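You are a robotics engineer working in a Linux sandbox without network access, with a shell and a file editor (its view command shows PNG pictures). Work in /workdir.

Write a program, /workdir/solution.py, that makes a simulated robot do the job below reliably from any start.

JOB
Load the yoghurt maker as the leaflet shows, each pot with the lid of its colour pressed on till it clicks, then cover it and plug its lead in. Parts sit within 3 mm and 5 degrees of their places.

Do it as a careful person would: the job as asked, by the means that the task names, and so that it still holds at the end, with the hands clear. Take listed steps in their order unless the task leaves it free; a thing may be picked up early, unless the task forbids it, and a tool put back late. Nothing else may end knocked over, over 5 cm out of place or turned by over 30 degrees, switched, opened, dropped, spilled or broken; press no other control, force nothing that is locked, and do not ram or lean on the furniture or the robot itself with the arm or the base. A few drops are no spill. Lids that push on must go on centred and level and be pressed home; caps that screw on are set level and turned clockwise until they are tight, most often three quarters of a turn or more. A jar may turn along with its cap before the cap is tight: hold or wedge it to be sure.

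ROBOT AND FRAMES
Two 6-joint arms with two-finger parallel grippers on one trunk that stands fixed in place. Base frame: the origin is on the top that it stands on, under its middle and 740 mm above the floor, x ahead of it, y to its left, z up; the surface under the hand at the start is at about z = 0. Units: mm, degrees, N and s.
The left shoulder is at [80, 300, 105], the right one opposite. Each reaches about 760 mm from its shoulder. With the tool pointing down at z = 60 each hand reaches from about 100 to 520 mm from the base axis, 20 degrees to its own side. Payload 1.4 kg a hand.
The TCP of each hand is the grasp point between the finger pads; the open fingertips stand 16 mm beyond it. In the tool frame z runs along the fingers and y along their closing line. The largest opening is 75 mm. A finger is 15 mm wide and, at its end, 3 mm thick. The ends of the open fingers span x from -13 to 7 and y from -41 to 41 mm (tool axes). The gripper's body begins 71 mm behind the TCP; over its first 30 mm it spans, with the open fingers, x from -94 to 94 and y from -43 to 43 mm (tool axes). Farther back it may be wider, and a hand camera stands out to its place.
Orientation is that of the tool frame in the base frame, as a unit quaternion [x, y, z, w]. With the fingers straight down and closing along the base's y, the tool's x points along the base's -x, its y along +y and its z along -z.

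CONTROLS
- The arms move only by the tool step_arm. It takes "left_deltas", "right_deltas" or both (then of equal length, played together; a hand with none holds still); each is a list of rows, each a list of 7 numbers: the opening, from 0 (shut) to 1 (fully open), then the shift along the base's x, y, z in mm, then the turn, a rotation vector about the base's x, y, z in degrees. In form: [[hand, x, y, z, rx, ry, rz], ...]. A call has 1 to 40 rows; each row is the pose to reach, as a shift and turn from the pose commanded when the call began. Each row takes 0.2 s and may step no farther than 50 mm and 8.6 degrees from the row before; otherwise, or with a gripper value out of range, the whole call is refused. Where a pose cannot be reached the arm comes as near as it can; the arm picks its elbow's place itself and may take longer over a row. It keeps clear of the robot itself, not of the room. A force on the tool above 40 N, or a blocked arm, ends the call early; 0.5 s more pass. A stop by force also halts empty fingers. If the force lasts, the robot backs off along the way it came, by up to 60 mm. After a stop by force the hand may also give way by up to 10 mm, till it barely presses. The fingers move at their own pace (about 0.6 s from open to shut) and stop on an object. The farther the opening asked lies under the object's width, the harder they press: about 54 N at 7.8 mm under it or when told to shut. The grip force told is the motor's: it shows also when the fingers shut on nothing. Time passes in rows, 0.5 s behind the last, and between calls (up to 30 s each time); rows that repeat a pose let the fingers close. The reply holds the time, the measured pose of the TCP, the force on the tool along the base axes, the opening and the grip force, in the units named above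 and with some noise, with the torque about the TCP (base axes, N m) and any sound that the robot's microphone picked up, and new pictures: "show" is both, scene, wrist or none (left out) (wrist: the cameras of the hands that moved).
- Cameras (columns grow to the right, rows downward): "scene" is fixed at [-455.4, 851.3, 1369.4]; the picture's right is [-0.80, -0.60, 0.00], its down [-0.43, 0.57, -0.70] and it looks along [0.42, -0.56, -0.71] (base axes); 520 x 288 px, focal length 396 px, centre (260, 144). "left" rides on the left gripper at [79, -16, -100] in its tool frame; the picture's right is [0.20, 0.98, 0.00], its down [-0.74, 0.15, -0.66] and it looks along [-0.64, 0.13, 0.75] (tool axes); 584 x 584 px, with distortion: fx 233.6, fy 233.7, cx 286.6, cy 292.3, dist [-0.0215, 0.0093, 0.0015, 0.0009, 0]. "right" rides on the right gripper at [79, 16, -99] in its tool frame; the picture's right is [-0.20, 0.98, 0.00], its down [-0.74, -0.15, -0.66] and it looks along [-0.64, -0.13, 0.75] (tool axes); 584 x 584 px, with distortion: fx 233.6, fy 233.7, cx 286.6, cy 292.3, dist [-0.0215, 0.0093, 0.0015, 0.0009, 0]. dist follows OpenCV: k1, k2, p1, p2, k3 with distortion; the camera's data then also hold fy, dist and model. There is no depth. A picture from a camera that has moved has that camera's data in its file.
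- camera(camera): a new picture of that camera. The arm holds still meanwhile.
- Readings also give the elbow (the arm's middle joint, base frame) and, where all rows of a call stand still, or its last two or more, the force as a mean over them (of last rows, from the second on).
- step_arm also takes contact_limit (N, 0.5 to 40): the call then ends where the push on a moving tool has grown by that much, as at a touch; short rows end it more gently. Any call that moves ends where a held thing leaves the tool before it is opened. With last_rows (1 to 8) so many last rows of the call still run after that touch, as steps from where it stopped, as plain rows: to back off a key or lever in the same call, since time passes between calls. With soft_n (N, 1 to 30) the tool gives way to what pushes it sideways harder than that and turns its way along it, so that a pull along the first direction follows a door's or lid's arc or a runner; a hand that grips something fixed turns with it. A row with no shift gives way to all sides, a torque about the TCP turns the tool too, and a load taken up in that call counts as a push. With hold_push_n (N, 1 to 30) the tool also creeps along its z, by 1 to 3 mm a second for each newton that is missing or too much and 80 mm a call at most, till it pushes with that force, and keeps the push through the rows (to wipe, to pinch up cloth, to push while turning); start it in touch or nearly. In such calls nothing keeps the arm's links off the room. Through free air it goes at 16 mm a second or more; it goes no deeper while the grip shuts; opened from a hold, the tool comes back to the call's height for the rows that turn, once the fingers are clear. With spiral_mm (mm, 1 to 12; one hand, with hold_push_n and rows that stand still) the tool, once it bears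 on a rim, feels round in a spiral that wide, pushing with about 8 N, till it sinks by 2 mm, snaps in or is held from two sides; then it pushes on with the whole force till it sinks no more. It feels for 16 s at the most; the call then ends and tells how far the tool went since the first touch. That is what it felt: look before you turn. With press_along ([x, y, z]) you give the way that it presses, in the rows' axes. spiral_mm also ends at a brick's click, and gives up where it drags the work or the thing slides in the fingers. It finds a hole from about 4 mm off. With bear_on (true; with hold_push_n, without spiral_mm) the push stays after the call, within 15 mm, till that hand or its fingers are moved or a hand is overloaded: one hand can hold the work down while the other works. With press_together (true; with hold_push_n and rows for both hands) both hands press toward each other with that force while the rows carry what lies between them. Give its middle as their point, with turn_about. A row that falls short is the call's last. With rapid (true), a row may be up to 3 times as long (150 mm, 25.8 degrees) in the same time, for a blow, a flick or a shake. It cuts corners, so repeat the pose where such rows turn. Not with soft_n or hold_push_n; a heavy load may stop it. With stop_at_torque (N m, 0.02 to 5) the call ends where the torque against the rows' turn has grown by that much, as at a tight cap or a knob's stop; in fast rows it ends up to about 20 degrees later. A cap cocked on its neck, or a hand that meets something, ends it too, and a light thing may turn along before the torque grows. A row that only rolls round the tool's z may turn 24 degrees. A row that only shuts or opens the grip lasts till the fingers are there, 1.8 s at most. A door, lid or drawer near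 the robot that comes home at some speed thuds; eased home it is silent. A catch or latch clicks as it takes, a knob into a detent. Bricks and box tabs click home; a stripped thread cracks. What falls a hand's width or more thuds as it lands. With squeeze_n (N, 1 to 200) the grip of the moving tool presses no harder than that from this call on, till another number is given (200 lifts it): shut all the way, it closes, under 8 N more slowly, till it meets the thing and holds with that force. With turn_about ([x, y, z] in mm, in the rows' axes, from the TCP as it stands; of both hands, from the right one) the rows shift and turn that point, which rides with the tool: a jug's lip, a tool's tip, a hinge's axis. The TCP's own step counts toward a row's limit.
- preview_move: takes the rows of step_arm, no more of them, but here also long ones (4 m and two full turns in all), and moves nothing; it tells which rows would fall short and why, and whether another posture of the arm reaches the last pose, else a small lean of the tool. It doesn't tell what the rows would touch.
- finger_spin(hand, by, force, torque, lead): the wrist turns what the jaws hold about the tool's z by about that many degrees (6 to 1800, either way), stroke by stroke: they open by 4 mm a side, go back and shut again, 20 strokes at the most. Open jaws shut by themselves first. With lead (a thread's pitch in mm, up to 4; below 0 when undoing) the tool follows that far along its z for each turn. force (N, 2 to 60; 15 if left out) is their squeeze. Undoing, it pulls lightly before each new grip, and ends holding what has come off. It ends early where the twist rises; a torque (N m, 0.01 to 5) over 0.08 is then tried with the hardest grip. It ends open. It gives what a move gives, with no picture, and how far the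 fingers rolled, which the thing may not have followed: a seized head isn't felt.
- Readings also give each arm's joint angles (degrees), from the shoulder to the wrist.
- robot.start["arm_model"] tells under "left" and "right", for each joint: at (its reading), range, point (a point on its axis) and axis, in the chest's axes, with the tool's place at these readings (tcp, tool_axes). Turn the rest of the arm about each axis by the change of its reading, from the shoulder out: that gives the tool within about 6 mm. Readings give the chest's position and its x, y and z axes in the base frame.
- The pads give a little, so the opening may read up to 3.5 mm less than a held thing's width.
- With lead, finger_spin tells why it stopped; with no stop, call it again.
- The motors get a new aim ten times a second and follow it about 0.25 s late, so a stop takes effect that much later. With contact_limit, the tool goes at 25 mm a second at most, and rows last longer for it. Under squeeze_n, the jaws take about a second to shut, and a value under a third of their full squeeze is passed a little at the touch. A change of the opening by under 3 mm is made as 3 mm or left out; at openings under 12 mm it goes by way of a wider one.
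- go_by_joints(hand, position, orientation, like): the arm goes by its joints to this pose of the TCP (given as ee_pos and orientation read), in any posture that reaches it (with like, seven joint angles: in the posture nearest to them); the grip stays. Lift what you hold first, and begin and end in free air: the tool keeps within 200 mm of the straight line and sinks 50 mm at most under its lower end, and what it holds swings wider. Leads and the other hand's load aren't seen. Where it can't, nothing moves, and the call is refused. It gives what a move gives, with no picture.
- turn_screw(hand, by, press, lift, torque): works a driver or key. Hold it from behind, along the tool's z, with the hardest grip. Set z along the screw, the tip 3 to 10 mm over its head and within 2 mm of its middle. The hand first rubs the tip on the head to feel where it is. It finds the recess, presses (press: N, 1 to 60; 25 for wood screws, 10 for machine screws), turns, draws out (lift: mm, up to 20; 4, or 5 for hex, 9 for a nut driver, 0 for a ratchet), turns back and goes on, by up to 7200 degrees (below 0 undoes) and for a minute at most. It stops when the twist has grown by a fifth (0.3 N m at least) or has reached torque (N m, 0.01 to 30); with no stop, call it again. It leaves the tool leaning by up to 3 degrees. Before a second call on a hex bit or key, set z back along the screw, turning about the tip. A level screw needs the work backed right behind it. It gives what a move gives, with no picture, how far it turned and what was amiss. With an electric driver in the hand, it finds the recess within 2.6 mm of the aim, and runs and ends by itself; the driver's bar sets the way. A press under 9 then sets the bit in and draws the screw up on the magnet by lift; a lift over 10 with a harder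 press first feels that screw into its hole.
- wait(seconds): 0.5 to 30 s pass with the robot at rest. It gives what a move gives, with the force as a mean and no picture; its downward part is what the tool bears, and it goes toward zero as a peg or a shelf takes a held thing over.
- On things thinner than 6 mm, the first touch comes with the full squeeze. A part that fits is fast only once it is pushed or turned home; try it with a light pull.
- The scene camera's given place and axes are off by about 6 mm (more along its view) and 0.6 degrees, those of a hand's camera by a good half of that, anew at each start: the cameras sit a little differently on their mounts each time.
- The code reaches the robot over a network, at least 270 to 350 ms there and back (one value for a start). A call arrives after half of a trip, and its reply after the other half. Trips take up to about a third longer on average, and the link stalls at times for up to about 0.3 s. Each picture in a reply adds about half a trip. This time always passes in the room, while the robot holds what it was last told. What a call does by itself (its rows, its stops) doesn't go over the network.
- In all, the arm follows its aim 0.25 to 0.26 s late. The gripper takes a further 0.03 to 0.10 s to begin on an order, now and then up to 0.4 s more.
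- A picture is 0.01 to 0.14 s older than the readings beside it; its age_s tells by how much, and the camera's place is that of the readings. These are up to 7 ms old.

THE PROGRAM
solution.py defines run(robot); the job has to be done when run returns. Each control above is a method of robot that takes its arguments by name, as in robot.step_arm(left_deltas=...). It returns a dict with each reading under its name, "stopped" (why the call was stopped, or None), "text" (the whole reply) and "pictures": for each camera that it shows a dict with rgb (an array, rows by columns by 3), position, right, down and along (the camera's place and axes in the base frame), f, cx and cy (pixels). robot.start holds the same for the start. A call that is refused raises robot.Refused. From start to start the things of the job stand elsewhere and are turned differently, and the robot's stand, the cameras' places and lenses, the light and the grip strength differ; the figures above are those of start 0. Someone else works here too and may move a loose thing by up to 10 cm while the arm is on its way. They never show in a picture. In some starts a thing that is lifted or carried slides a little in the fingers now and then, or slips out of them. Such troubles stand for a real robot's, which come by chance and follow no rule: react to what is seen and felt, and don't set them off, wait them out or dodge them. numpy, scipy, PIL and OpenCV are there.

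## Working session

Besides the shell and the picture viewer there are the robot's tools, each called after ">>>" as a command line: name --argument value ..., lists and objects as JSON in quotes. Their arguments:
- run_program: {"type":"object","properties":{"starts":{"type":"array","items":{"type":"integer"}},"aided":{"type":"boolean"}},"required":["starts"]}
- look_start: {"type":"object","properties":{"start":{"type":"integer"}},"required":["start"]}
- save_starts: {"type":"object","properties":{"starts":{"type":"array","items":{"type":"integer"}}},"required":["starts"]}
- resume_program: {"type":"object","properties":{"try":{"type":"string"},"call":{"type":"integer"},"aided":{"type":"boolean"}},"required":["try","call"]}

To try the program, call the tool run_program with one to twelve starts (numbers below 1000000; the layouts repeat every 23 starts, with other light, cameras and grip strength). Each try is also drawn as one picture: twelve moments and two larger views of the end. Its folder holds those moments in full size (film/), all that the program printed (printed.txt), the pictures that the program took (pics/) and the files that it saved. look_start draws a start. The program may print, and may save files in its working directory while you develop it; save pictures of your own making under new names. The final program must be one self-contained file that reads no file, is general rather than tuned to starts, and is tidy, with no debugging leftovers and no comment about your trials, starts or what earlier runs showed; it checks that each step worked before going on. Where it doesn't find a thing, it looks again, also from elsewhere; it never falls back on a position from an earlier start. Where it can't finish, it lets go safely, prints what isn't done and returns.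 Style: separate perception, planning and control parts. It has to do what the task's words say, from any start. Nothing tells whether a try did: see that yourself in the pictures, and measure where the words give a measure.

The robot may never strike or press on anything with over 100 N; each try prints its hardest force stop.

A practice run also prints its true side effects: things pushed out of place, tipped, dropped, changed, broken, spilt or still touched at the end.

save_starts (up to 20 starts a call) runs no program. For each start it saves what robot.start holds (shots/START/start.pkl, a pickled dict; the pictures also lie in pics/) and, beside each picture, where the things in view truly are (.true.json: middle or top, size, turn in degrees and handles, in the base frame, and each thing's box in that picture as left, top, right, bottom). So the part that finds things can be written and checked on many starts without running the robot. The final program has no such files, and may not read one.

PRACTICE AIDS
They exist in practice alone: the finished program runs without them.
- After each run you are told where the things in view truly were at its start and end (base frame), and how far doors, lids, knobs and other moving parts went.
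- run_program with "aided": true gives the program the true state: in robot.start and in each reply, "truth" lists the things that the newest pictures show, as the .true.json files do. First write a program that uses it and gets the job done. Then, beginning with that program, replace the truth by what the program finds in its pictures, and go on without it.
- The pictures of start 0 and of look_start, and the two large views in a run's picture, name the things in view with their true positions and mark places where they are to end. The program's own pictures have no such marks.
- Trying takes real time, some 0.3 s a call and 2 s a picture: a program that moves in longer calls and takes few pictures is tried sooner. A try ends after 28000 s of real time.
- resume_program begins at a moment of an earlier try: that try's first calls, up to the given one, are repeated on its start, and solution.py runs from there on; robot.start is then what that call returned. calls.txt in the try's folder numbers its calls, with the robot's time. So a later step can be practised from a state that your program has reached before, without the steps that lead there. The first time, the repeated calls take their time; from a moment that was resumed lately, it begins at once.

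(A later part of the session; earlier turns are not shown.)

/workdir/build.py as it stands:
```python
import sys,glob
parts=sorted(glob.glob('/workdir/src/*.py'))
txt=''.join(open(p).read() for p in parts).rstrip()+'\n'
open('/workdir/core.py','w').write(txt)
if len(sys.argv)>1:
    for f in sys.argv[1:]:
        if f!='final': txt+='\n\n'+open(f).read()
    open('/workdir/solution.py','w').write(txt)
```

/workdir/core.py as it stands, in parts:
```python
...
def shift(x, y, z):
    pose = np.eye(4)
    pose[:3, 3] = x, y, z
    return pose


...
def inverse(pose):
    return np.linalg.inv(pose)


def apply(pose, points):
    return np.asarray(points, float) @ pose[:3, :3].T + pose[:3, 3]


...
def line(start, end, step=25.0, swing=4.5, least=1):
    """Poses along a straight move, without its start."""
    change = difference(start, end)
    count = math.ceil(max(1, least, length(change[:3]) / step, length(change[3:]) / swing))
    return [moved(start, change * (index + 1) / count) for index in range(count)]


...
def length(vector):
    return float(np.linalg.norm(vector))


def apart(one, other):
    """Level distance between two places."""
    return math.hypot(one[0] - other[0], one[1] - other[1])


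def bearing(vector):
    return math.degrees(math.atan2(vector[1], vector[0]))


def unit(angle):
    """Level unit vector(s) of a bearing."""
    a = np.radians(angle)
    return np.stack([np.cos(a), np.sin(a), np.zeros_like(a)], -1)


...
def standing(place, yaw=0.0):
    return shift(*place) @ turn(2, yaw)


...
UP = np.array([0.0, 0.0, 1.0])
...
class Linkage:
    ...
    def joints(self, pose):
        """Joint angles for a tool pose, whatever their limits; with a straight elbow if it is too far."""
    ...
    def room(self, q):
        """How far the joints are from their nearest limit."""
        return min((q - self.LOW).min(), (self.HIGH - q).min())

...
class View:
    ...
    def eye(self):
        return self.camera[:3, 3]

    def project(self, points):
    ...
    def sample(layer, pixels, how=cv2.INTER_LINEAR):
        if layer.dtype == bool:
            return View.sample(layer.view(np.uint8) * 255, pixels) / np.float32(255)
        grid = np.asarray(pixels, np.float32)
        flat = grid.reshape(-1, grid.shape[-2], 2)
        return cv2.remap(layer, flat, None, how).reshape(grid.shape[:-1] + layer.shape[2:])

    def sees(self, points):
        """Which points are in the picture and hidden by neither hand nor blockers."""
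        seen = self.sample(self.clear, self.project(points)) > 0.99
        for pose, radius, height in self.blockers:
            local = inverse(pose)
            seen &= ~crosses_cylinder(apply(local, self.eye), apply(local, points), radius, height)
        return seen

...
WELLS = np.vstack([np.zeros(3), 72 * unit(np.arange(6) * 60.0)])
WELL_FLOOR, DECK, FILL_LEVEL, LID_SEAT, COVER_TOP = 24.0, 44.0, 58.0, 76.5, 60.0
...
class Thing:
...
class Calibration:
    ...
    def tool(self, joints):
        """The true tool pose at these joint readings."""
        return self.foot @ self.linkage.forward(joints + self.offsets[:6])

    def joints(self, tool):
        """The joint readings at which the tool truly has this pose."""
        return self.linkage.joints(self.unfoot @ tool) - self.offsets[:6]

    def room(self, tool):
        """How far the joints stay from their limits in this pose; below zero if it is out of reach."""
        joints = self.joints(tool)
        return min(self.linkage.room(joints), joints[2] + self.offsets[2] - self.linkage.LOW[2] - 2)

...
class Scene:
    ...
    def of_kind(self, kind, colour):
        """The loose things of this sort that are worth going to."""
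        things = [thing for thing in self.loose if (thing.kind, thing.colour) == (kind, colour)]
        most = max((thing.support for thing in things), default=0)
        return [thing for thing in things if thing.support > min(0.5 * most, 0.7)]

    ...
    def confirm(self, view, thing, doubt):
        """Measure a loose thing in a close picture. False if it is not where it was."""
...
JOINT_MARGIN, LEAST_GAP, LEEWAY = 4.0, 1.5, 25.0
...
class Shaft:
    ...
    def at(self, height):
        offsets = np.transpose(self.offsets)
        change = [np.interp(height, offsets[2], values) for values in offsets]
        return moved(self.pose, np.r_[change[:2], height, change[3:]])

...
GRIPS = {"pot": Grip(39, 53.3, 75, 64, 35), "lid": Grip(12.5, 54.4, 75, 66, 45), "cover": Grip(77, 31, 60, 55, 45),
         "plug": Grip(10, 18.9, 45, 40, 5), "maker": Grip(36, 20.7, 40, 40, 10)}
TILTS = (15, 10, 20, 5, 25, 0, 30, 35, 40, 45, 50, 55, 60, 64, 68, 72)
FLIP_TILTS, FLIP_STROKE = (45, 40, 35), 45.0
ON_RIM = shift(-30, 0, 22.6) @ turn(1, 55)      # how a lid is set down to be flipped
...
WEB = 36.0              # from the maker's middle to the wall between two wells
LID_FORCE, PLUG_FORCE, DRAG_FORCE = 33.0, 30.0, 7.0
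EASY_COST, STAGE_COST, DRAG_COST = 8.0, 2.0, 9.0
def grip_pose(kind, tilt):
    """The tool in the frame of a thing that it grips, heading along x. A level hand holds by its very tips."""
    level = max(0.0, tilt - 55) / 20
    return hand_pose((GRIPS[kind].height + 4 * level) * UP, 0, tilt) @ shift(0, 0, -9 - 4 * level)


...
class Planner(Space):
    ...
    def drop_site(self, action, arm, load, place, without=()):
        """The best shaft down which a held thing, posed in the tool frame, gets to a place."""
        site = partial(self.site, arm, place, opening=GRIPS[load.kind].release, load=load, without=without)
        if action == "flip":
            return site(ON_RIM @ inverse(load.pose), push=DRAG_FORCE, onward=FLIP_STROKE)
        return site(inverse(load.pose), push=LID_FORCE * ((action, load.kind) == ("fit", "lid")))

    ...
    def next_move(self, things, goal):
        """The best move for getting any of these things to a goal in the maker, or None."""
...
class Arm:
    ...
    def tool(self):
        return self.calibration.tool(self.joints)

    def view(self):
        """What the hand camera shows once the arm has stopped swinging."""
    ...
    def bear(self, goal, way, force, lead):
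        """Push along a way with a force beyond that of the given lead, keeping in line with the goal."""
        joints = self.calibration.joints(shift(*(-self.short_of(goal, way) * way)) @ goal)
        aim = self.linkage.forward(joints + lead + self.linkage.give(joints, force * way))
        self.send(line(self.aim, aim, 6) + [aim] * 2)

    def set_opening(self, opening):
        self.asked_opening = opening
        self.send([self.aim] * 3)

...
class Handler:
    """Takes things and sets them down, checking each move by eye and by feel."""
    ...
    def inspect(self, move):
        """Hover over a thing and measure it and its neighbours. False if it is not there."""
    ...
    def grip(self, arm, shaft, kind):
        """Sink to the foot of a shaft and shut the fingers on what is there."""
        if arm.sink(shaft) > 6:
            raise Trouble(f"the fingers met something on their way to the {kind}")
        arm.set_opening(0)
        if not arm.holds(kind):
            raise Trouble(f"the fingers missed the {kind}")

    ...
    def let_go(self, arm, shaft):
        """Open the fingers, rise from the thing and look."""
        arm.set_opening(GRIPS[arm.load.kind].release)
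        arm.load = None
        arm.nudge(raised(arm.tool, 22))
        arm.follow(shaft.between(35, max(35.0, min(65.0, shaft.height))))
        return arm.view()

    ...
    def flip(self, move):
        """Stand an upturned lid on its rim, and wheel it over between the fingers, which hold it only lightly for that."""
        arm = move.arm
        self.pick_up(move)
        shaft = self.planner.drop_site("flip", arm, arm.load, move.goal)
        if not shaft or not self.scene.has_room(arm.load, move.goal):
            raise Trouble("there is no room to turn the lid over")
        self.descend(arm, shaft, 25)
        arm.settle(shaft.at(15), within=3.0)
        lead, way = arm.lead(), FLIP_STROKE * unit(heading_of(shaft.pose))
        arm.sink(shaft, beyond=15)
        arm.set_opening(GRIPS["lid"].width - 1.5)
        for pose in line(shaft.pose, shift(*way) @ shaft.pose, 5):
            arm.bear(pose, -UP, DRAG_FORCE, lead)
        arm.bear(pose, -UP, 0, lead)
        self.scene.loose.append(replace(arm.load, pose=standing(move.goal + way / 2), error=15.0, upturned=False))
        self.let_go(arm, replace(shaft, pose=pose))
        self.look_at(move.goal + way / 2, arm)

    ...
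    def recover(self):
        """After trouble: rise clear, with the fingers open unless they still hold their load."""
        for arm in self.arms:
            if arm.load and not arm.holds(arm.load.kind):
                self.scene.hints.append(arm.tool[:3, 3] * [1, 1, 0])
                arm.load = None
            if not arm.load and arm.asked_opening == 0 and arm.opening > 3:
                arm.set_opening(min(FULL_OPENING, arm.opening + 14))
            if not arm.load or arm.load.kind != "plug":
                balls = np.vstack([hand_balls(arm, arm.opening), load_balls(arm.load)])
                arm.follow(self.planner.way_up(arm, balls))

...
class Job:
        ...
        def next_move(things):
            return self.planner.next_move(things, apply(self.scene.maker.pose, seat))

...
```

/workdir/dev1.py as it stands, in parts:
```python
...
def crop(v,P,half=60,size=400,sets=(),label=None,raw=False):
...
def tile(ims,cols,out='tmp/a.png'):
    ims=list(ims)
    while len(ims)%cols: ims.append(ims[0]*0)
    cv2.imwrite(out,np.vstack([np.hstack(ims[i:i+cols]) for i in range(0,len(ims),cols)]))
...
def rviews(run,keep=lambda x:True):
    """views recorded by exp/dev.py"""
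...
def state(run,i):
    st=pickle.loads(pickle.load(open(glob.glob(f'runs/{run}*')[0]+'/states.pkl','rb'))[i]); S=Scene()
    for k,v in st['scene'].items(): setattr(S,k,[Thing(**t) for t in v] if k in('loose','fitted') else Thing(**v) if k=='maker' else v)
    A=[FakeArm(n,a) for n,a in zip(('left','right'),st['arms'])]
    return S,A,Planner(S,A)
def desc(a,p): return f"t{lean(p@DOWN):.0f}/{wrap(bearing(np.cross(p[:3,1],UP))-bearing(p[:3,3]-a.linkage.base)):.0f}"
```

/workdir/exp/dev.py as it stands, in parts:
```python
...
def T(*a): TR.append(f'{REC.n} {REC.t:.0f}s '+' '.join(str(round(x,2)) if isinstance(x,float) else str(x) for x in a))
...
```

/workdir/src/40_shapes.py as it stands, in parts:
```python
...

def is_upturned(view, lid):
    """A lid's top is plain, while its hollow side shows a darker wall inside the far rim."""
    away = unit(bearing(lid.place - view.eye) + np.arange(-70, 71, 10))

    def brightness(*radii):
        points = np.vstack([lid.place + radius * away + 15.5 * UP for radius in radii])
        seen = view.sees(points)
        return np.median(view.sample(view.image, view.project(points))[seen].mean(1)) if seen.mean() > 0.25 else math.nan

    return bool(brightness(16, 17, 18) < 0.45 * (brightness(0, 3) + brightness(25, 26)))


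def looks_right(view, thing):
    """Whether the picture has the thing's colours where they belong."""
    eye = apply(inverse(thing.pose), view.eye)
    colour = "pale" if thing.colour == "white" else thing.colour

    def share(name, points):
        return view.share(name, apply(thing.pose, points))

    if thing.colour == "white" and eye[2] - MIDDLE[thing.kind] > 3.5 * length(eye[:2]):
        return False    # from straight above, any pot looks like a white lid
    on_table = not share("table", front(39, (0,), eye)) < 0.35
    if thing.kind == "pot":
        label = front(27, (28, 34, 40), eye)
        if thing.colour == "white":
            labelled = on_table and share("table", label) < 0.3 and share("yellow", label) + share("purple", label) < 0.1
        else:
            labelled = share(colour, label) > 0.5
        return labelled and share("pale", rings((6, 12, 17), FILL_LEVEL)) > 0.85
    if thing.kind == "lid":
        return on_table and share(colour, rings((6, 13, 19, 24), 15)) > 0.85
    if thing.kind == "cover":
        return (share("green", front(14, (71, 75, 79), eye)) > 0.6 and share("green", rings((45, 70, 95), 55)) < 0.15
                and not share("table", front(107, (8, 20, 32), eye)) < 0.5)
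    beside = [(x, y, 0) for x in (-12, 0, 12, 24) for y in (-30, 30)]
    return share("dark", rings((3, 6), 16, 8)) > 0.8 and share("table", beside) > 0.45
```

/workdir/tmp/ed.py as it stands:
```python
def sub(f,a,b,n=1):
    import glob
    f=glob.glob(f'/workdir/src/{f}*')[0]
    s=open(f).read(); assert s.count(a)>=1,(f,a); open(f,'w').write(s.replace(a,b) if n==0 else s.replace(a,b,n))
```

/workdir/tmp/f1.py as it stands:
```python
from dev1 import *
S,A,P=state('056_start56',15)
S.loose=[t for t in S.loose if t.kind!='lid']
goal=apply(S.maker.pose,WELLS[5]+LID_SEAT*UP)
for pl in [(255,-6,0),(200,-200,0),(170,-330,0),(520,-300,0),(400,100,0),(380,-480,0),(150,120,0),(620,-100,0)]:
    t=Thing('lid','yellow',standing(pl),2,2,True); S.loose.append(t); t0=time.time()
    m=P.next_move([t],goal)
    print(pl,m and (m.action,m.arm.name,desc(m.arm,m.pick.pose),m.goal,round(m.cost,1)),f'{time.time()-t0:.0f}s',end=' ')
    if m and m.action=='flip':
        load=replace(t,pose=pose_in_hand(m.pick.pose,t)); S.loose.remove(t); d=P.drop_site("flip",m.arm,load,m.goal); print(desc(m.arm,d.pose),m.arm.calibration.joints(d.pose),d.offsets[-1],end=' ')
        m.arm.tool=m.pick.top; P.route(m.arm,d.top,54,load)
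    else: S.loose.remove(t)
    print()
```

```bash
cd /workdir; grep -E "sink|admit|NOT|TROUBLE|!|bear" runs/058_start57/trace.txt | cut -c1-140 | sed 's/array//'
```

```text
646 1242s  sink -0.69 off [-0.2 -0.2] F [3.9 3.5 1.1]
670 1286s  sink 2.07 off [-4. -0.] F [-12.3   0.2  12.5]
671 1289s   bear 4 [-9.  -0.2 -2.1  0.2  1.9 -0.2] [-0.4  2.6 15.2] False
672 1291s   bear 4 [-6.9 -4.2 -3.7 -0.4  1.3 -0.9] [-4.4 12.7 13.6] False
673 1294s   bear 4 [-4.2 -3.8 -3.  -0.3  0.6 -1. ] [-13.2  11.4  13.9] False
674 1296s   bear 4 [-2.8 -0.9 -1.9  0.4  0.3 -0.7] [-18.    3.7  10.8] False
675 1299s   bear 4 [-3.8  3.4 -1.4  0.8  0.4 -0.2] [-10.8  -5.5  13. ] False
676 1302s   bear 4 [-5.1  3.6 -3.9  0.8  0.7 -0.2] [-4.6 -5.4 13.5] False
677 1304s   bear 4 [-4.3 -0.6 -3.6  0.5  0.3 -0.6] [-12.    2.5  15.2] False
678 1305s   bear 0 [-4.  -0.9 -1.2  0.5  0.1 -0.2] [-10.6   3.3  11.2] False
682 1312s  admit True 0.98/43 [-1.  -0.1  1.3] (([ 356., -301.,   44.]), 0)
690 1323s  sink -1.39 off [-0.7  0.3] F [ 1.4 -0.4  1. ]
713 1359s  sink 0.62 off [2.1 0.1] F [-2.6  0.4  6.6]
714 1362s   bear 4 [-1.1 -0.7 -1.2 -0.   0.  -0.1] [3.1 1.3 7.5] False
715 1364s   bear 4 [-0.  -4.4 -0.5 -0.6 -0.2 -0.5] [-0.6  8.7 14.6] False
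716 1366s   bear 4 [ 1.9 -4.4  1.1 -0.6 -0.6 -0.6] [-8.6  8.5  8.2] False
717 1369s   bear 4 [ 3.5 -0.5  2.4 -0.1 -0.8 -0.4] [-6.8  1.7  0.6] False
718 1371s   bear 4 [ 2.7  3.8  1.9  0.4 -0.6  0.4] [-4.2 -6.1 -1.4] False
719 1374s   bear 4 [0.2 4.1 0.5 0.2 0.3 0.9] [-1.4 -6.3  1.9] False
720 1376s   bear 4 [ 1.1  0.   0.6 -0.2 -0.1  0.1] [-3.4  0.9  5.4] False
721 1378s   bear 0 [ 1.7 -0.7  1.4 -0.3 -0.3  0.2] [-0.5  0.2 -2.7] False
725 1384s  admit True 0.98/43 [-1.8 -0.1  1.5] (([ 356., -300.,   44.]), 0)
732 1393s  sink -0.31 off [-0.5  0. ] F [2.2 0.8 1.1]
751 1421s  sink 0.55 off [-1.3 -0.7] F [-4.3 -4.2 11.3]
752 1424s   bear 4 [-4.3 -2.5 -1.8 -0.3  0.2 -0.8] [ 1.1  2.5 12.7] False
753 1426s   bear 4 [-2.  -6.5 -1.4 -0.8 -0.1 -1.3] [-2.9  7.8 14.6] False
754 1429s   bear 4 [-0.7 -6.7  0.4 -0.8 -0.2 -1.3] [-12.2   6.6   9.8] False
755 1431s   bear 4 [ 0.5 -1.9  1.8 -0.2 -0.6 -0.9] [-14.2   0.7   8.2] False
756 1434s   bear 4 [-0.2  1.1  1.7  0.2 -0.2 -0.9] [-9.6 -7.8  4.2] False
757 1436s   bear 4 [-2.9  1.5  0.3  0.3  0.1 -0.8] [ 1.6 -4.9 10. ] False
758 1438s   bear 4 [-1.3 -2.6  0.9 -0.2  0.  -1. ] [-5.9  0.1  7.5] False
759 1440s   bear 0 [-0.4 -1.   1.9 -0.3 -0.1 -0.7] [-3.4 -0.4 -2.3] False
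763 1446s  admit True 0.93/41 [-0.6  1.4  1.6] (([ 357., -299.,   44.]), 0)
770 1455s  sink -0.75 off [ 0.1 -0.7] F [1.4 0.  1. ]
792 1488s  sink 2.28 off [-0.6  0.3] F [-6.3  1.7  6.5]
793 1491s   bear 4 [-5.5 -0.1 -1.1 -0.2  1.4  0.6] [1.6 3.1 6. ] False
794 1494s   bear 4 [-3.5 -2.9 -1.3 -0.4  0.5  0.2] [-2.4 13.  15.6] False
795 1496s   bear 4 [-1.  -2.8  0.9 -0.1 -0.1 -0.3] [-10.3  11.5  11.1] False
796 1499s   bear 4 [ 1.2  1.   2.7  0.2 -0.  -0.2] [-13.    1.3   6.4] False
797 1501s   bear 4 [0.2 5.2 2.3 0.7 0.1 0.4] [-6.8 -4.1  3.7] False
798 1504s   bear 4 [-3.1  6.6  0.1  0.5  0.5  1.1] [-3.  -1.5  6.6] False
799 1506s   bear 4 [-1.1  1.2  0.1  0.1  0.   0.4] [-5.2  3.6 10.8] False
800 1507s   bear 0 [-0.3  1.   1.4  0.3  0.   0.4] [-4.9  2.   2. ] False
804 1514s  admit True 0.98/43 [-0.4 -2.5  1.3] (([ 357., -301.,   44.]), 0)
812 1525s  sink 0.1 off [0.4 0.1] F [0.7 0.6 0.7]
831 1553s  sink 3.06 off [-1.9 -0.1] F [-9.1 -0.9 11.5]
832 1556s   bear 4 [-6.8 -1.5 -0.3 -0.4  1.6 -0.1] [2.  0.4 6.5] False
833 1558s   bear 4 [-4.7 -6.1 -0.  -1.1  0.8 -0.8] [-3.1  7.3 15. ] False
834 1561s   bear 4 [-3.  -6.2  0.9 -1.   0.6 -0.7] [-9.9  9.3 12.8] False
835 1564s   bear 4 [-1.6 -1.8  2.  -0.5  0.6 -0.5] [-11.1   0.7   7. ] False
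836 1566s   bear 4 [-2.4  1.9  1.5 -0.2  0.7 -0.8] [-10.3  -6.9   7.2] False
837 1569s   bear 4 [-4.6  1.8  0.3  0.   1.2 -0.6] [-2.8 -2.2 10.9] False
838 1571s   bear 4 [-3.6 -1.4  0.7 -0.3  1.1 -0.6] [-4.1  0.9 11.8] False
839 1573s   bear 0 [-3.  -1.1  1.6 -0.4  0.8 -0.5] [-3.1  0.7  4.7] False
843 1579s  admit True 0.91/40 [-0.8  0.5  1.8] (([ 357., -299.,   44.]), 0)
850 1588s  sink -0.43 off [-0.1 -0.4] F [ 1.3 -0.1  0.5]
867 1614s  sink 3.18 off [-3.2 -0.8] F [-7.4  0.8  8. ]
868 1617s   bear 4 [-8.9 -0.9 -1.  -0.3  1.6  0.6] [ 3.1  1.1 11. ] False
869 1619s   bear 4 [-6.9 -4.6 -1.  -0.8  0.8  0.1] [-4.3 10.4 14.6] False
870 1622s   bear 4 [-4.5 -4.2 -0.1 -0.7  0.5 -0.1] [-12.8  10.8  12.2] False
871 1624s   bear 4 [-3.3 -0.9  1.2 -0.2  0.1 -0.1] [-14.8   3.1  10.2] False
872 1626s   bear 4 [-4.3  3.3  0.8  0.2  0.3  0.3] [-7.5 -6.7 11.2] False
873 1629s   bear 4 [-6.1  3.6 -0.2  0.2  0.7  0.2] [-1.8 -5.9 12.3] False
874 1632s   bear 4 [-4.8 -0.3 -0.5 -0.2  0.5 -0.2] [-8.5  1.9 13.5] False
875 1633s   bear 0 [-4.4  0.1  0.7 -0.2  0.2 -0.1] [-8.9  1.1  6.8] False
879 1640s  admit True 0.91/40 [-0.6 -0.6  1.5] (([ 357., -300.,   44.]), 0)
886 1649s  sink 0.23 off [-0.1  0.3] F [1.6 0.4 1.1]
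903 1677s  sink 4.38 off [-3.4 -0.1] F [-2.1 -0.2  5.3]
904 1679s   bear 0 [-3.4 -0.4  4.6  0.4  0.5 -0.2] [-0.8  1.3  2.5] False
908 1685s  admit True 0.86/38 [-2.   2.2  1.8] (([ 355., -300.,   44.]), 0)
917 1697s  sink -0.17 off [ 0.3 -0.1] F [ 0.4 -0.7  0.7]
918 1699s TROUBLE put_cover_on the fingers missed the cover
941 1771s TROUBLE put_cover_on no cover is to be found within reach
965 1854s TROUBLE put_cover_on no cover is to be found within reach
989 1937s TROUBLE put_cover_on no cover is to be found within reach
1013 2019s TROUBLE put_cover_on no cover is to be found within reach
```

```bash
cd /workdir; PYTHONPATH=tmp python3 - <<'E'
from ed import sub
sub('75','self.grip(arm, replace(shaft, pose=shaft.at(3)), load.kind)','self.grip(arm, shaft, load.kind)')
E
cat > tmp/f2.py <<'E'
from dev1 import *
S,A,P=state('056_start56',15)
S.loose=[]; 
for a in A:
  print(a.name,a.calibration.offsets)
  for tilt in (45,40,35):
    out=[]
    for r in (200,240,280,320,360,400):
        spot=a.linkage.base+r*unit(-a.linkage.side*60)
        d=P.drop_site('flip',a,Thing('lid','yellow',inverse(grip_pose('lid',tilt))),spot)
        out.append(d and f'{desc(a,d.pose)} c{d.cost:.1f}')
    print(tilt,out)
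a=A[1]
for asd in range(-90,91,15):
    p=standing(a.linkage.base+300*unit(-60),-60+asd)@ON_RIM@grip_pose('lid',45); print(asd,a.calibration.joints(p),a.calibration.room(p))
E
./py tmp/f2.py
```

```text
left [-0.02  0.18 -0.33 -0.86  0.08  0.75  5.86  2.22  0.69  0.16 -0.44]
45 [None, 't10/-94 c2.0', 't10/-94 c2.0', 't10/-93 c2.0', 't10/-93 c3.0', 't10/-93 c4.0']
40 [None, 't15/-94 c2.0', 't15/-94 c2.0', 't15/-93 c2.0', 't15/-93 c3.0', 't15/-92 c4.1']
35 [None, None, 't20/-93 c2.0', 't20/-93 c2.1', 't20/-93 c3.2', 't20/-92 c4.4']
right [ 0.58 -0.01 -0.43 -3.99 -0.08  0.46 -5.86 -2.22  1.22  0.01 -0.24]
45 [None, None, None, None, None, None]
40 [None, None, None, None, None, None]
35 [None, None, None, None, None, None]
-90 [-69.46  11.82 114.83  59.42  80.44  80.53] 28.578611183851685
-75 [-68.75  15.23 110.57  62.68  81.13  66.07] 25.316576562177133
-60 [-67.5   18.27 106.61  65.68  82.33  52.22] 22.31968767745971
-45 [-65.85  20.81 103.2   68.23  83.93  38.88] 19.766332847752153
-30 [-63.89  22.74 100.55  70.2   85.83  25.92] 17.80485816947092
-15 [-61.73  23.97  98.84  71.45  87.92  13.23] 16.54954547914251
0 [-59.47  24.43  98.19  71.93  90.1    0.67] 16.074727893003214
15 [-57.2   24.12  98.65  71.59  92.29 -11.87] 16.40897581400462
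30 [-55.02  23.03 100.19  70.47  94.4  -24.53] 17.53235747246552
45 [-53.02  21.23 102.69  68.62  96.34 -37.44] 19.378377865681927
60 [-51.3   18.8  105.99  66.16  98.   -50.72] 21.839422050099273
75 [-49.97  15.84 109.88  63.23  99.28 -64.49] 24.7727628503725
90 [-49.15  12.49 114.1   60.   100.07 -78.85] 28.004867223520975
```

```bash
cd /workdir; PYTHONPATH=tmp python3 - <<'E'
from ed import sub
sub('65','push=DRAG_FORCE, onward=FLIP_STROKE)','leeway=LEEWAY, push=DRAG_FORCE, onward=FLIP_STROKE)')
E
./py tmp/f2.py | head -8; ./py tmp/f1.py
```

```text
left [-0.02  0.18 -0.33 -0.86  0.08  0.75  5.86  2.22  0.69  0.16 -0.44]
45 ['t10/0 c0.0', 't10/0 c0.0', 't10/0 c0.0', 't10/0 c0.2', 't10/0 c0.7', 't10/-78 c1.7']
40 ['t15/0 c0.0', 't15/0 c0.1', 't15/0 c0.4', 't15/0 c0.8', 't15/-62 c1.6', 't15/-77 c1.9']
35 ['t20/0 c0.2', 't20/0 c0.5', 't20/0 c0.9', 't20/0 c1.4', 't20/-78 c1.7', 't20/-92 c2.0']
right [ 0.58 -0.01 -0.43 -3.99 -0.08  0.46 -5.86 -2.22  1.22  0.01 -0.24]
45 ['t10/0 c0.0', 't10/0 c0.0', 't10/0 c0.2', 't10/0 c0.6', 't10/0 c1.1', 't10/-93 c2.0']
40 ['t15/0 c0.2', 't15/0 c0.4', 't15/0 c0.7', 't15/0 c1.2', 't15/-78 c1.8', 't15/-92 c2.0']
35 ['t20/-33 c1.0', 't20/0 c0.8', 't20/0 c1.3', 't20/-78 c1.7', 't20/-93 c2.0', 't20/-92 c2.0']
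(255, -6, 0) ('flip', 'left', 't45/0', array([195.,   0.,   0.]), np.float64(5.3)) 4s t10/0 [66.49 29.91 89.33 71.81 89.34 -0.14] [  0.     0.   118.34 -11.85  -5.33   0.  ] 
(200, -200, 0) ('flip', 'left', 't45/0', array([195.,   0.,   0.]), np.float64(5.3)) 2s t10/0 [66.49 29.91 89.33 71.81 89.34 -0.14] [  0.     0.   118.34 -11.85  -5.33   0.  ] 
(170, -330, 0) ('drag', 'right', 't5/-30', array([ 193.15, -336.31,    0.  ]), np.float64(14.7)) 7s 
(520, -300, 0) None 2s 
(400, 100, 0) ('flip', 'left', 't45/0', array([195.,   0.,   0.]), np.float64(5.3)) 2s t10/0 [66.49 29.91 89.33 71.81 89.34 -0.14] [  0.     0.   118.34 -11.85  -5.33   0.  ] 
(380, -480, 0) ('flip', 'right', 't45/31', array([ 315., -480.,    0.]), np.float64(6.1)) 1s t10/0 [-34.92  27.6   93.63  73.4   90.08   0.43] [  0.     0.   118.34  -8.65 -12.25   0.  ] 
(150, 120, 0) ('flip', 'right', 't45/0', array([180.,   0.,   0.]), np.float64(5.6)) 2s t10/0 [66.81 29.97 89.88 74.69 90.01 -1.29] [  0.     0.   118.34  13.93  -5.57   0.  ] 
(620, -100, 0) ('flip', 'right', 't45/30', array([240., -45.,   0.]), np.float64(6.4)) 1s t10/0 [53.56 27.9  93.12 73.57 90.01 -1.13] [  0.     0.   118.34  12.25  -8.65   0.  ] 
```

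```bash
cd /workdir; cat > exp/fl.py <<'E'
_lp=Job.lid_pot; DONE=set()
def lid_pot(self,colour,well):
    if colour not in DONE:
        DONE.add(colour)
        things=self.scene.of_kind('lid',colour)
        for t in things: t.upturned=True
        m=self.planner.next_move(things,apply(self.scene.maker.pose,WELLS[well]+LID_SEAT*UP))
        if m and m.action=='flip' and self.handler.inspect(m):
            m.thing.upturned=True
            m=self.planner.next_move([m.thing],m.goal); self.handler.flip(m)
        for t in self.scene.loose:
            if t in things: t.upturned=False
        for t in self.scene.of_kind('lid',colour):
            if not t.upturned and t.error<2: T('NOT UPTURNED?',t.place)
        keep=[t for t in self.scene.of_kind('lid',colour) if not t.upturned] if any(t.upturned for t in self.scene.loose) else []
        self.scene.loose=[t for t in self.scene.loose if t not in keep]
        try: return _lp(self,colour,well)
        finally:
            for t in keep:
                if all(apart(t.place,o.place)>30 for o in self.scene.loose): self.scene.loose.append(t)
    return _lp(self,colour,well)
Job.lid_pot=lid_pot
_iu=is_upturned
def is_upturned(view,lid):
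    away = unit(bearing(lid.place - view.eye) + np.arange(-70, 71, 10))
    def b(*radii):
        P = np.vstack([lid.place + r * away + 15.5 * UP for r in radii]); ok=view.sees(P)
        return float(np.median(view.sample(view.image, view.project(P))[ok].mean(1))) if ok.mean()>.25 else math.nan
    r=_iu(view,lid); T(' hollow',r,b(16,17,18),b(0,3),b(25,26)); return r
E
EXTRA=exp/fl.py ./mk 056_start56 9 14
```

```text
308 577s STEP 9 lid_pot ('white', 0) cpu90
```

>>> resume_program --try "056_start56" --call 308 --aided true

```text
start 56: the program ran to its end; ended at 2417 s after 1040 calls; force stops 0; side effects: none; picture: runs/059_start56/film.png
truly, at the start (base frame, mm): yoghurt maker middle [352.0, -292.0, 26.0], turned -90.0 degrees; plain yoghurt pot middle [152.0, -487.0, 32.0], turned 11.0 degrees; damson yoghurt pot middle [169.0, -310.0, 32.0], turned 91.0 degrees; quince yoghurt pot middle [407.0, -480.0, 32.0], turned 51.0 degrees; damson yoghurt pot middle [491.0, -627.0, 32.0], turned 115.0 degrees; quince yoghurt pot middle [74.0, -573.0, 32.0], turned -100.0 degrees; damson yoghurt pot middle [538.0, -536.0, 32.0], turned -105.0 degrees; quince yoghurt pot middle [548.0, -245.0, 32.0], turned 21.0 degrees; clear cover middle [521.0, 30.0, 42.0], turned -94.0 degrees; white pot lid middle [331.0, 276.0, 8.0], turned -127.0 degrees; purple pot lid middle [73.0, 136.0, 8.0], turned -176.0 degrees; yellow pot lid middle [252.0, -51.0, 8.0], turned -83.0 degrees; purple pot lid middle [115.0, -45.0, 8.0], turned -66.0 degrees; yellow pot lid middle [267.0, -700.0, 8.0], turned -163.0 degrees; purple pot lid middle [138.0, -158.0, 8.0], turned 68.0 degrees; yellow pot lid middle [345.0, 91.0, 8.0], turned -96.0 degrees
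truly, at the end (base frame, mm): 
326 lid_pot ('white', 0) the left arm was stopped
700 lid_pot ('white', 0) the lid could not be fetched
719 lid_pot ('white', 0) the left arm was stopped
1125 lid_pot ('white', 0) the lid could not be fetched
1345 lid_pot ('white', 0) the left arm was stopped
Could not press a white lid on the pot in well 0: the left arm was stopped.
Not done: press a white lid on the pot in well 0; press a purple lid on the pot in well 2; press a purple lid on the pot in well 4; press a purple lid on the pot in well 6; press a yellow lid on the pot in well 1.
calls 1348 time 2416.5 cpu 194
```

```bash
cd /workdir; grep -vE " maker | drift" runs/059_start56/trace.txt | cut -c1-150 | sed 's/array//' | head -75
```

```text
308 0s STEP 9 lid_pot ('white', 0) cpu1
308 0s plan 1 flip left white lid [340.4 277.2   0. ] t35/0 [180.  45.   0.] 4.82
309 584s ! right hand out of reach, approached as far as the arm can: row 22 (row 22: joint 4 at its end (1 is at the shoulder); short by 11.0 mm and 
311 592s  hollow False 234.96 234.87 228.02
311 592s  confirm white lid True [343.8 277.2  -0.3] 1.00/46 (([331., 276.,   0.]), 0)
311 592s plan 1 flip left white lid [343.8 277.2  -0.3] t35/0 [180.  45.   0.] 4.82
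313 598s  hollow False 220.18 224.64 197.8
313 598s  confirm white lid True [343.7 278.3   0.2] 1.00/46 (([331., 276.,   0.]), 0)
321 608s  sink -1.46 off [-0.2  0.5] F [-1.4 -0.9  5.5]
325 614s  load [ 0.4 -0.  10.2] pitch 33.77 lean 1.68 [343.6 279.4  59.7] 1.00/37 1.00/37 w 54.0 (([332., 277.,  58.]), 1)
326 616s ! heard: thud | stopped in row 7 (left hand): the held thing left the tool; the commanded pose is now the measured one
326 616s TROUBLE lid_pot the left arm was stopped
328 619s plan 0
328 619s lookout [323.4 258.4   0. ]
330 623s plan 1 fit right white lid [304.5 297.2   0. ] t45/0 [ 368.7 -296.9   76.8] 7.22
335 644s  hollow True 172.04 185.92 200.14
335 644s  confirm white lid True [302.7 299.8   9.1] 1.00/47 (([294., 294.,   0.]), 180)
335 644s plan 1 flip left white lid [302.7 299.8   9.1] t35/15 [180.  45.   0.] 5.16
335 644s plan 1 flip left white lid [302.7 299.8   9.1] t35/15 [180.  45.   0.] 5.16
339 668s  hollow True 147.67 190.01 191.66
339 668s  confirm white lid True [306.2 298.2   1.5] 1.00/46 (([294., 294.,   0.]), 180)
339 668s plan 1 flip left white lid [306.2 298.2   1.5] t35/0 [180.  45.   0.] 4.91
342 675s  hollow False 182.06 174.55 189.99
342 675s  confirm white lid True [306.7 297.    1.6] 1.00/47 (([294., 294.,   0.]), 180)
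349 684s  sink 0.56 off [0.4 0.2] F [0.8 0.4 0.4]
353 690s  load [ 0.5 -0.1 12.7] pitch 34.39 lean 1.03 [307.9 295.1  61.4] 0.97/37 0.97/37 w 54.8 (([296., 294.,  59.]), 179)
359 704s  sink 3.65 off [-0.9  0.7] F [0.  0.1 5.6]
361 707s   bear 7.0 [-1.8  3.4  2.6  1.2  0.2  0.1] [-0.5  2.5  6.2] False
362 709s   bear 7.0 [-3.9  6.8  2.3  2.2  0.7  0.1] [-1.5  2.2  8.6] False
363 710s   bear 7.0 [-5.   9.6  2.6  2.8  1.   0.2] [-1.8  4.9  4.3] False
364 712s   bear 7.0 [-5.1  8.8  2.7  2.7  0.9  0.2] [-1.3  3.8  4.5] False
365 713s   bear 7.0 [-6.   8.1  2.6  2.6  1.  -0.1] [-2.1  4.6  3.6] False
366 714s   bear 7.0 [-7.  10.   2.7  3.   1.2  0. ] [-3.1  5.9  4.4] False
367 716s   bear 7.0 [-6.6  9.9  2.9  2.9  1.2  0. ] [-1.5  5.7  4.3] False
368 717s   bear 7.0 [-5.8  9.9  2.8  2.8  1.1  0.2] [-3.   6.1  4.6] False
369 719s   bear 7.0 [-5.2  8.2  3.   2.5  1.   0.2] [-2.5  5.6  5.3] False
370 721s   bear 0 [-4.9  6.7  4.4  2.4  0.9  0.1] [-1.4  1.2  0.6] False
373 725s ! left hand out of reach, approached as far as the arm can: row 1 (row 1: joint 4 at its end (1 is at the shoulder); short by 8.0 mm and 1.0 
375 727s lookout [189.6  24.6   0. ]
377 731s  hollow True 167.31 220.68 201.27
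377 731s  confirm white lid True [173.3  36.2   3.4] 0.98/45 (([173.,  31.,  18.]), 124)
377 731s plan 1 flip left white lid [173.3  36.2   3.4] t35/0 [180.  45.   0.] 4.82
379 738s  hollow True 158.26 210.42 209.72
379 738s  confirm white lid True [174.1  33.9   3.5] 1.00/47 (([173.,  31.,  18.]), 124)
379 738s plan 1 flip left white lid [174.1  33.9   3.5] t35/0 [180.  45.   0.] 4.82
382 745s  hollow False 148.71 148.75 165.92
382 745s  confirm white lid True [174.4  33.4   3.3] 1.00/48 (([173.,  31.,  18.]), 124)
388 753s  sink 0.16 off [-0.2  0.9] F [-0.9 -0.5  1.5]
392 759s  load [-1.  -0.1 12.8] pitch 34.54 lean 0.62 [172.2  32.1  64.8] 0.89/34 0.89/34 w 54.4 (([160.,  32.,  61.]), 179)
398 771s  sink 3.74 off [0.2 0.6] F [ 1.  -3.2  7.1]
400 775s   bear 7.0 [-1.1  2.4  2.8  1.   0.7  0.4] [-0.8 -1.8  7.7] False
401 777s   bear 7.0 [-3.1  5.2  2.8  1.8  1.   0.3] [-2.1  4.6  3.6] False
402 778s   bear 7.0 [-2.8  5.2  2.9  1.8  1.   0.3] [-2.6  5.3  4.1] False
403 780s   bear 7.0 [-2.7  5.1  3.   1.8  1.   0.4] [-1.1  4.5  3.5] False
404 781s   bear 7.0 [-3.1  6.9  2.7  2.   1.1  0.4] [-2.9  4.6  3.8] False
405 782s   bear 7.0 [-4.5  7.8  3.   2.4  1.3  0.3] [-2.   4.9  4.2] False
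406 784s   bear 7.0 [-4.3  7.8  3.   2.3  1.2  0.3] [-2.8  5.1  4.5] False
407 785s   bear 7.0 [-4.   7.8  3.   2.3  1.2  0.3] [-2.6  5.7  4.9] False
408 787s   bear 7.0 [-4.8  8.7  3.3  2.3  1.2  0.3] [-1.7  5.4  4. ] False
409 789s   bear 0 [-4.5  6.9  4.6  2.1  1.1  0.2] [0.5 0.  1.7] False
412 793s ! left hand out of reach, approached as far as the arm can: row 1 (row 1: joint 4 at its end (1 is at the shoulder); short by 16.0 mm and 1.0
414 795s lookout [189.6  24.6   0. ]
416 799s  hollow True 180.98 228.27 206.55
416 799s  confirm white lid True [187.7  43.4   3.3] 0.98/45 (([177.,  42.,   0.]), 180)
416 799s plan 1 flip left white lid [187.7  43.4   3.3] t35/0 [180.  45.   0.] 4.82
418 805s  hollow True 144.54 195.99 190.42
418 805s  confirm white lid True [190.4  42.3   2.9] 1.00/46 (([177.,  42.,   0.]), 180)
418 805s plan 1 flip left white lid [190.4  42.3   2.9] t35/0 [180.  45.   0.] 4.82
421 813s  hollow False 197.86 192.11 212.2
421 813s  confirm white lid True [190.2  41.5   2.9] 1.00/47 (([177.,  42.,   0.]), 180)
427 821s  sink -0.16 off [-0.3  0.3] F [ 0.7 -1.  -0.3]
431 827s  load [-1.1 -0.1 12. ] pitch 35.23 lean 0.12 [192.   43.7  65. ] 0.97/36 0.97/36 w 54.8 (([179.,  43.,  62.]), 179)
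437 838s  sink 3.67 off [-1.2  0.3] F [ 1.9 -3.6  7.9]
439 842s   bear 7.0 [-1.7  2.7  2.4  0.6  0.5  0.1] [ 0.1 -0.1  8.5] False
440 843s   bear 7.0 [-3.6  6.2  2.2  1.2  0.8 -0. ] [-0.6  2.1  9. ] False
```

```bash
cd /workdir; ./py tmp/l1.py 059_start56 358 372 left | cut -c1-170; cat tmp/l1.py; grep -c hollow runs/059_start56/trace.txt; cat > tmp/f3.py <<'E'
from dev1 import *
V=rviews('059_start56',lambda x:x['by'] in('inspect','descend','look_at') and not x['load'] and x['n']<430)
ims=[]
for n,v in V.items():
    L=[t for t in v.scene.loose if t.kind=='lid' and t.colour=='white']
    if not L: continue
    t=L[0]
    if v.scene.confirm(v,t,8):
        h=int(40*233/length(v.eye-t.place)); ims.append(crop(v,t.place+8*UP,h,260,label=f'{n} {v.bys[0]} {t.upturned}'))
tile(ims[:12],4)
E
./py tmp/f3.py
```

```text
358 702.3 [165.1, 62.2, 43.2] F [-0.3, 0.0, 0.3] w 54.8 52.8 
359 703.5 [165.0, 62.5, 42.7] F [0.0, 0.1, 5.6] w 54.8 52.5 
360 705.4 [165.5, 62.6, 43.2] F [0.7, 0.3, 0.7] w 54.8 21.4 
361 707.2 [166.2, 60.6, 41.7] F [-0.5, 2.5, 6.2] w 54.8 20.6 
362 708.7 [166.2, 59.5, 41.5] F [-1.5, 2.2, 8.6] w 54.8 21.9 
363 710.1 [167.3, 57.7, 41.9] F [-1.8, 4.9, 4.3] w 54.8 21.2 
364 711.6 [169.3, 52.4, 42.0] F [-1.3, 3.8, 4.5] w 54.8 21.5 
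365 713.0 [170.6, 47.1, 41.9] F [-2.1, 4.6, 3.6] w 54.8 20.9 
366 714.5 [171.7, 44.5, 42.0] F [-3.1, 5.9, 4.4] w 54.8 21.8 
367 715.9 [174.2, 39.8, 42.2] F [-1.5, 5.7, 4.3] w 54.8 21.3 
368 717.3 [177.2, 35.3, 42.1] F [-3.0, 6.1, 4.6] w 54.8 20.6 
369 718.7 [179.9, 29.1, 42.3] F [-2.5, 5.6, 5.3] w 54.8 20.7 
370 720.7 [180.2, 27.6, 43.7] F [-1.4, 1.2, 0.6] w 54.8 21.2 
371 722.1 [183.7, 20.9, 40.3] F [-1.1, 1.2, -0.5] w 65.5 0.1 
372 723.5 [183.9, 19.7, 57.4] F [0.2, 0.4, -1.4] w 65.5 0.1 
import pickle,sys,glob,numpy as np
np.set_printoptions(precision=1,suppress=True,linewidth=200)
V,log=pickle.load(open(glob.glob(f'runs/{sys.argv[1]}*')[0]+'/views.pkl','rb'))
h=sys.argv[4] if len(sys.argv)>4 else 'right'
for n,o in log:
    if int(sys.argv[2])<=n<=int(sys.argv[3]) and h+'_ee_pos' in o: print(n,o['time_s'],o[h+'_ee_pos'],'F',o[h+'_ft_force'],'w',o[h+'_grip_width'],o[h+'_grasp_force'],o['stopped'] or '')
80
```

View /workdir/tmp/a.png

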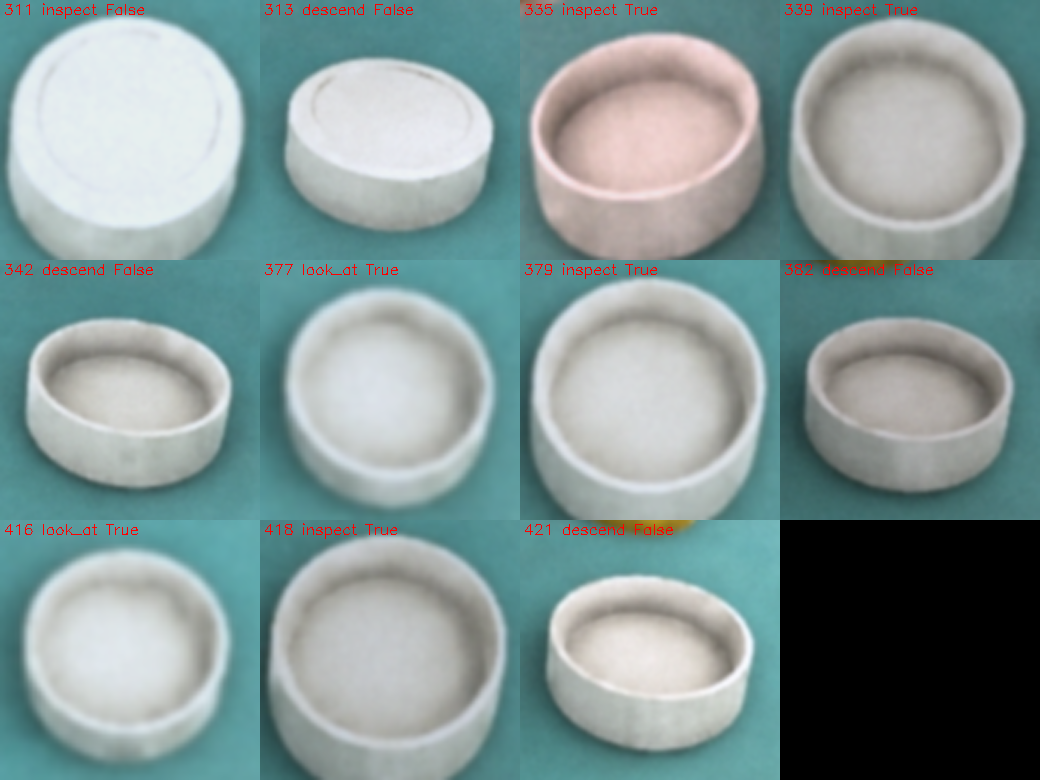

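```bash
cd /workdir; cat > tmp/s5.py <<'E'
from dev1 import *
def ratio(v,lid):
    fr=standing(lid.place,bearing(lid.place-v.eye))
    P=apply(fr,[[(x,y,15.5) for y in range(-6,7,2)] for x in range(-9,18,2)]); ok=v.sees(P).all(1)
    pr=np.median(v.sample(v.image,v.project(P)).mean(2),1)[ok]
    return (pr.min()/pr.max() if ok.sum()>5 else np.nan),ok.sum()
rows=[]
for d in (sorted(glob.glob('runs/05[26]_*'))+['runs/059_start56'])[int(sys.argv[1])::2]:
  run=d[5:]
  V=rviews(run,lambda x:x['by'] in('inspect','descend','look_at') and not x['load'] and len(x['fitted'])>=7 and len(x['fitted'])<14 and (run[:3]!='059' or x['n']<700))
  for n,v in V.items():
    L=[t for t in v.scene.loose if t.kind=='lid']
    if not L: continue
    t=min(L,key=lambda t:apart(t.place,v.tool[:3,3]))
    tr=[x for x in v.truth if x['name'].endswith('lid')]
    if not tr: continue
    tr=min(tr,key=lambda x:apart(x['centre'],t.place))
    if v.scene.confirm(v,t,8): rows.append((run,n,v.bys[0],t.colour,length(v.eye-t.place),math.degrees(math.atan2(apart(v.eye,t.place),v.eye[2])),tr['tilt'],*ratio(v,t)))
pickle.dump(rows,open(f'tmp/s5_{sys.argv[1]}.pkl','wb'))
E
(./py tmp/s5.py 0 & sleep 3; ./py tmp/s5.py 1; wait); python3 - <<'E'
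import pickle,numpy as np
R=sum((pickle.load(open(f'/workdir/tmp/s5_{i}.pkl','rb')) for i in (0,1)),[])
for by in('inspect','descend','look_at'):
  for c in('white','purple','yellow'):
    for up in (0,1):
        r=np.array([x[4:] for x in R if x[2]==by and x[3]==c and (x[6]>90)==up],float)
        if len(r): 
            q=r[:,3]; print(by,c,up,len(r),'nan',np.isnan(q).sum(),np.round(np.nanpercentile(q,[0,5,50,100]),2),'ang',np.round(np.percentile(r[:,1],[0,100])),r[:,4].min())
E
```

```text
inspect white 0 19 nan 0 [0.96 0.97 0.99 1.  ] ang [26. 49.] 14.0
inspect white 1 10 nan 0 [0.63 0.63 0.67 0.69] ang [37. 49.] 14.0
inspect purple 0 59 nan 0 [0.93 0.95 0.97 0.99] ang [22. 49.] 14.0
inspect yellow 0 62 nan 0 [0.93 0.95 0.98 1.  ] ang [21. 49.] 14.0
inspect yellow 1 5 nan 0 [0.62 0.63 0.65 0.69] ang [27. 28.] 14.0
descend white 0 17 nan 0 [0.86 0.92 0.97 1.  ] ang [37. 60.] 14.0
descend white 1 9 nan 0 [0.53 0.54 0.57 0.61] ang [51. 60.] 14.0
descend purple 0 59 nan 0 [0.79 0.9  0.95 0.99] ang [30. 62.] 14.0
descend yellow 0 62 nan 0 [0.86 0.91 0.96 0.99] ang [27. 61.] 14.0
descend yellow 1 5 nan 0 [0.56 0.56 0.58 0.6 ] ang [38. 39.] 14.0
look_at white 1 8 nan 0 [0.7  0.7  0.71 0.76] ang [30. 33.] 14.0
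look_at purple 0 3 nan 0 [0.97 0.97 0.97 0.98] ang [45. 46.] 14.0
look_at yellow 0 25 nan 7 [0.96 0.96 0.98 0.99] ang [13. 55.] 0.0
```

```bash
cd /workdir; PYTHONPATH=tmp python3 - <<'E'
from ed import sub
import re
s=open('src/40_shapes.py').read()
a=s.index('def is_upturned'); b=s.index('def looks_right')
s=s[:a]+'''def is_upturned(view, lid):
    """A lid's top is plain, while its hollow side shows a dark corner where the far wall meets the floor."""
    rows = apply(standing(lid.place, bearing(lid.place - view.eye)),
                 [[(x, y, 15.5) for y in range(-6, 7, 2)] for x in range(-9, 18, 2)])
    profile = np.median(view.sample(view.image, view.project(rows)).mean(2), 1)[view.sees(rows).all(1)]
    return len(profile) > 5 and profile.min() < 0.8 * profile.max()


'''+s[b:]
open('src/40_shapes.py','w').write(s)
sub('75','''        arm.set_opening(GRIPS["lid"].width - 1.5)
        for pose in line(shaft.pose, shift(*way) @ shaft.pose, 5):
            arm.bear(pose, -UP, DRAG_FORCE, lead)
        arm.bear(pose, -UP, 0, lead)
        self.scene.loose.append(replace(arm.load, pose=standing(move.goal + way / 2), error=15.0, upturned=False))
        self.let_go(arm, replace(shaft, pose=pose))
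''','''        arm.set_opening(arm.opening - 0.8)
        for pose in [shaft.pose] + line(shaft.pose, shift(*way) @ shaft.pose, 5):
            arm.bear(pose, -UP, FLIP_FORCE, lead)
        arm.bear(pose, -UP, 0, lead)
        arm.set_opening(GRIPS["lid"].release)
        self.scene.loose.append(replace(arm.load, pose=standing(move.goal + way / 2), error=15.0, upturned=False))
        arm.load = None
''')
sub('65','LID_FORCE, PLUG_FORCE, DRAG_FORCE = 33.0, 30.0, 7.0','LID_FORCE, PLUG_FORCE, DRAG_FORCE, FLIP_FORCE = 33.0, 30.0, 7.0, 14.0')
sub('65','push=DRAG_FORCE, onward','push=FLIP_FORCE, onward')
sub('65','(45, 40, 35), 45.0','(45, 40, 35), 50.0')
sub('75','if not arm.load and arm.asked_opening == 0 and arm.opening > 3:','if not arm.load and arm.opening > max(3.0, arm.asked_opening + 0.5):')
E
python3 - <<'E'
s=open('/workdir/exp/fl.py').read()
s=s[:s.index('_iu=')]+'''_iu=is_upturned
def is_upturned(view,lid):
    r=_iu(view,lid); T(' hollow',r); return r
_fl=Handler.flip; NF=[0]
def flip(self,m):
    NF[0]+=1
    if NF[0]>7: raise KeyError('enough')
    return _fl(self,m)
Handler.flip=flip
'''
open('/workdir/exp/fl.py','w').write(s)
E
EXTRA=exp/fl.py ./mk 056_start56 9 14
```

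```text
308 577s STEP 9 lid_pot ('white', 0) cpu90
```

>>> resume_program --try "056_start56" --call 308 --aided true

```text
start 56: the program ran to its end; ended at 1080 s after 254 calls; force stops 0; side effects: none; picture: runs/060_start56/film.png
truly, at the start (base frame, mm): yoghurt maker middle [352.0, -292.0, 26.0], turned -90.0 degrees; plain yoghurt pot middle [152.0, -487.0, 32.0], turned 11.0 degrees; damson yoghurt pot middle [169.0, -310.0, 32.0], turned 91.0 degrees; quince yoghurt pot middle [407.0, -480.0, 32.0], turned 51.0 degrees; damson yoghurt pot middle [491.0, -627.0, 32.0], turned 115.0 degrees; quince yoghurt pot middle [74.0, -573.0, 32.0], turned -100.0 degrees; damson yoghurt pot middle [538.0, -536.0, 32.0], turned -105.0 degrees; quince yoghurt pot middle [548.0, -245.0, 32.0], turned 21.0 degrees; clear cover middle [521.0, 30.0, 42.0], turned -94.0 degrees; white pot lid middle [331.0, 276.0, 8.0], turned -127.0 degrees; purple pot lid middle [73.0, 136.0, 8.0], turned -176.0 degrees; yellow pot lid middle [252.0, -51.0, 8.0], turned -83.0 degrees; purple pot lid middle [115.0, -45.0, 8.0], turned -66.0 degrees; yellow pot lid middle [267.0, -700.0, 8.0], turned -163.0 degrees; purple pot lid middle [138.0, -158.0, 8.0], turned 68.0 degrees; yellow pot lid middle [345.0, 91.0, 8.0], turned -96.0 degrees
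truly, at the end (base frame, mm): 
401 lid_pot ('white', 0) the left arm was stopped
 line 2358, in run
    try: JOB.run()
         ~~~~~~~^^
  File "solution.py", line 2265, in run
    trouble = self.attempt(action, arguments)
  File "solution.py", line 2345, in att
    return _att(self,action,args)
  File "solution.py", line 2255, in attempt
    trouble = self.quietly(action, *arguments)
  File "solution.py", line 2305, in f
    r=old(self,*a,**k); after(self,r,*a,**k); return r
  File "solution.py", line 2247, in quietly
    action(*arguments)
    ~~~~~~^^^^^^^^^^^^
  File "solution.py", line 2386, in lid_pot
    return _lp(self,colour,well)
  File "solution.py", line 2207, in lid_pot
    arm = self.fetch("lid", colour, seat)
  File "solution.py", line 2172, in fetch
    actions[move.action](move)
    ~~~~~~~~~~~~~~~~~~~~^^^^^^
  File "solution.py", line 2394, in flip
    if NF[0]>7: raise KeyError('enough')
                ^^^^^^^^^^^^^^^^^^^^^^^^
KeyError: 'enough'

calls 562 time 1077.0 cpu 57
```

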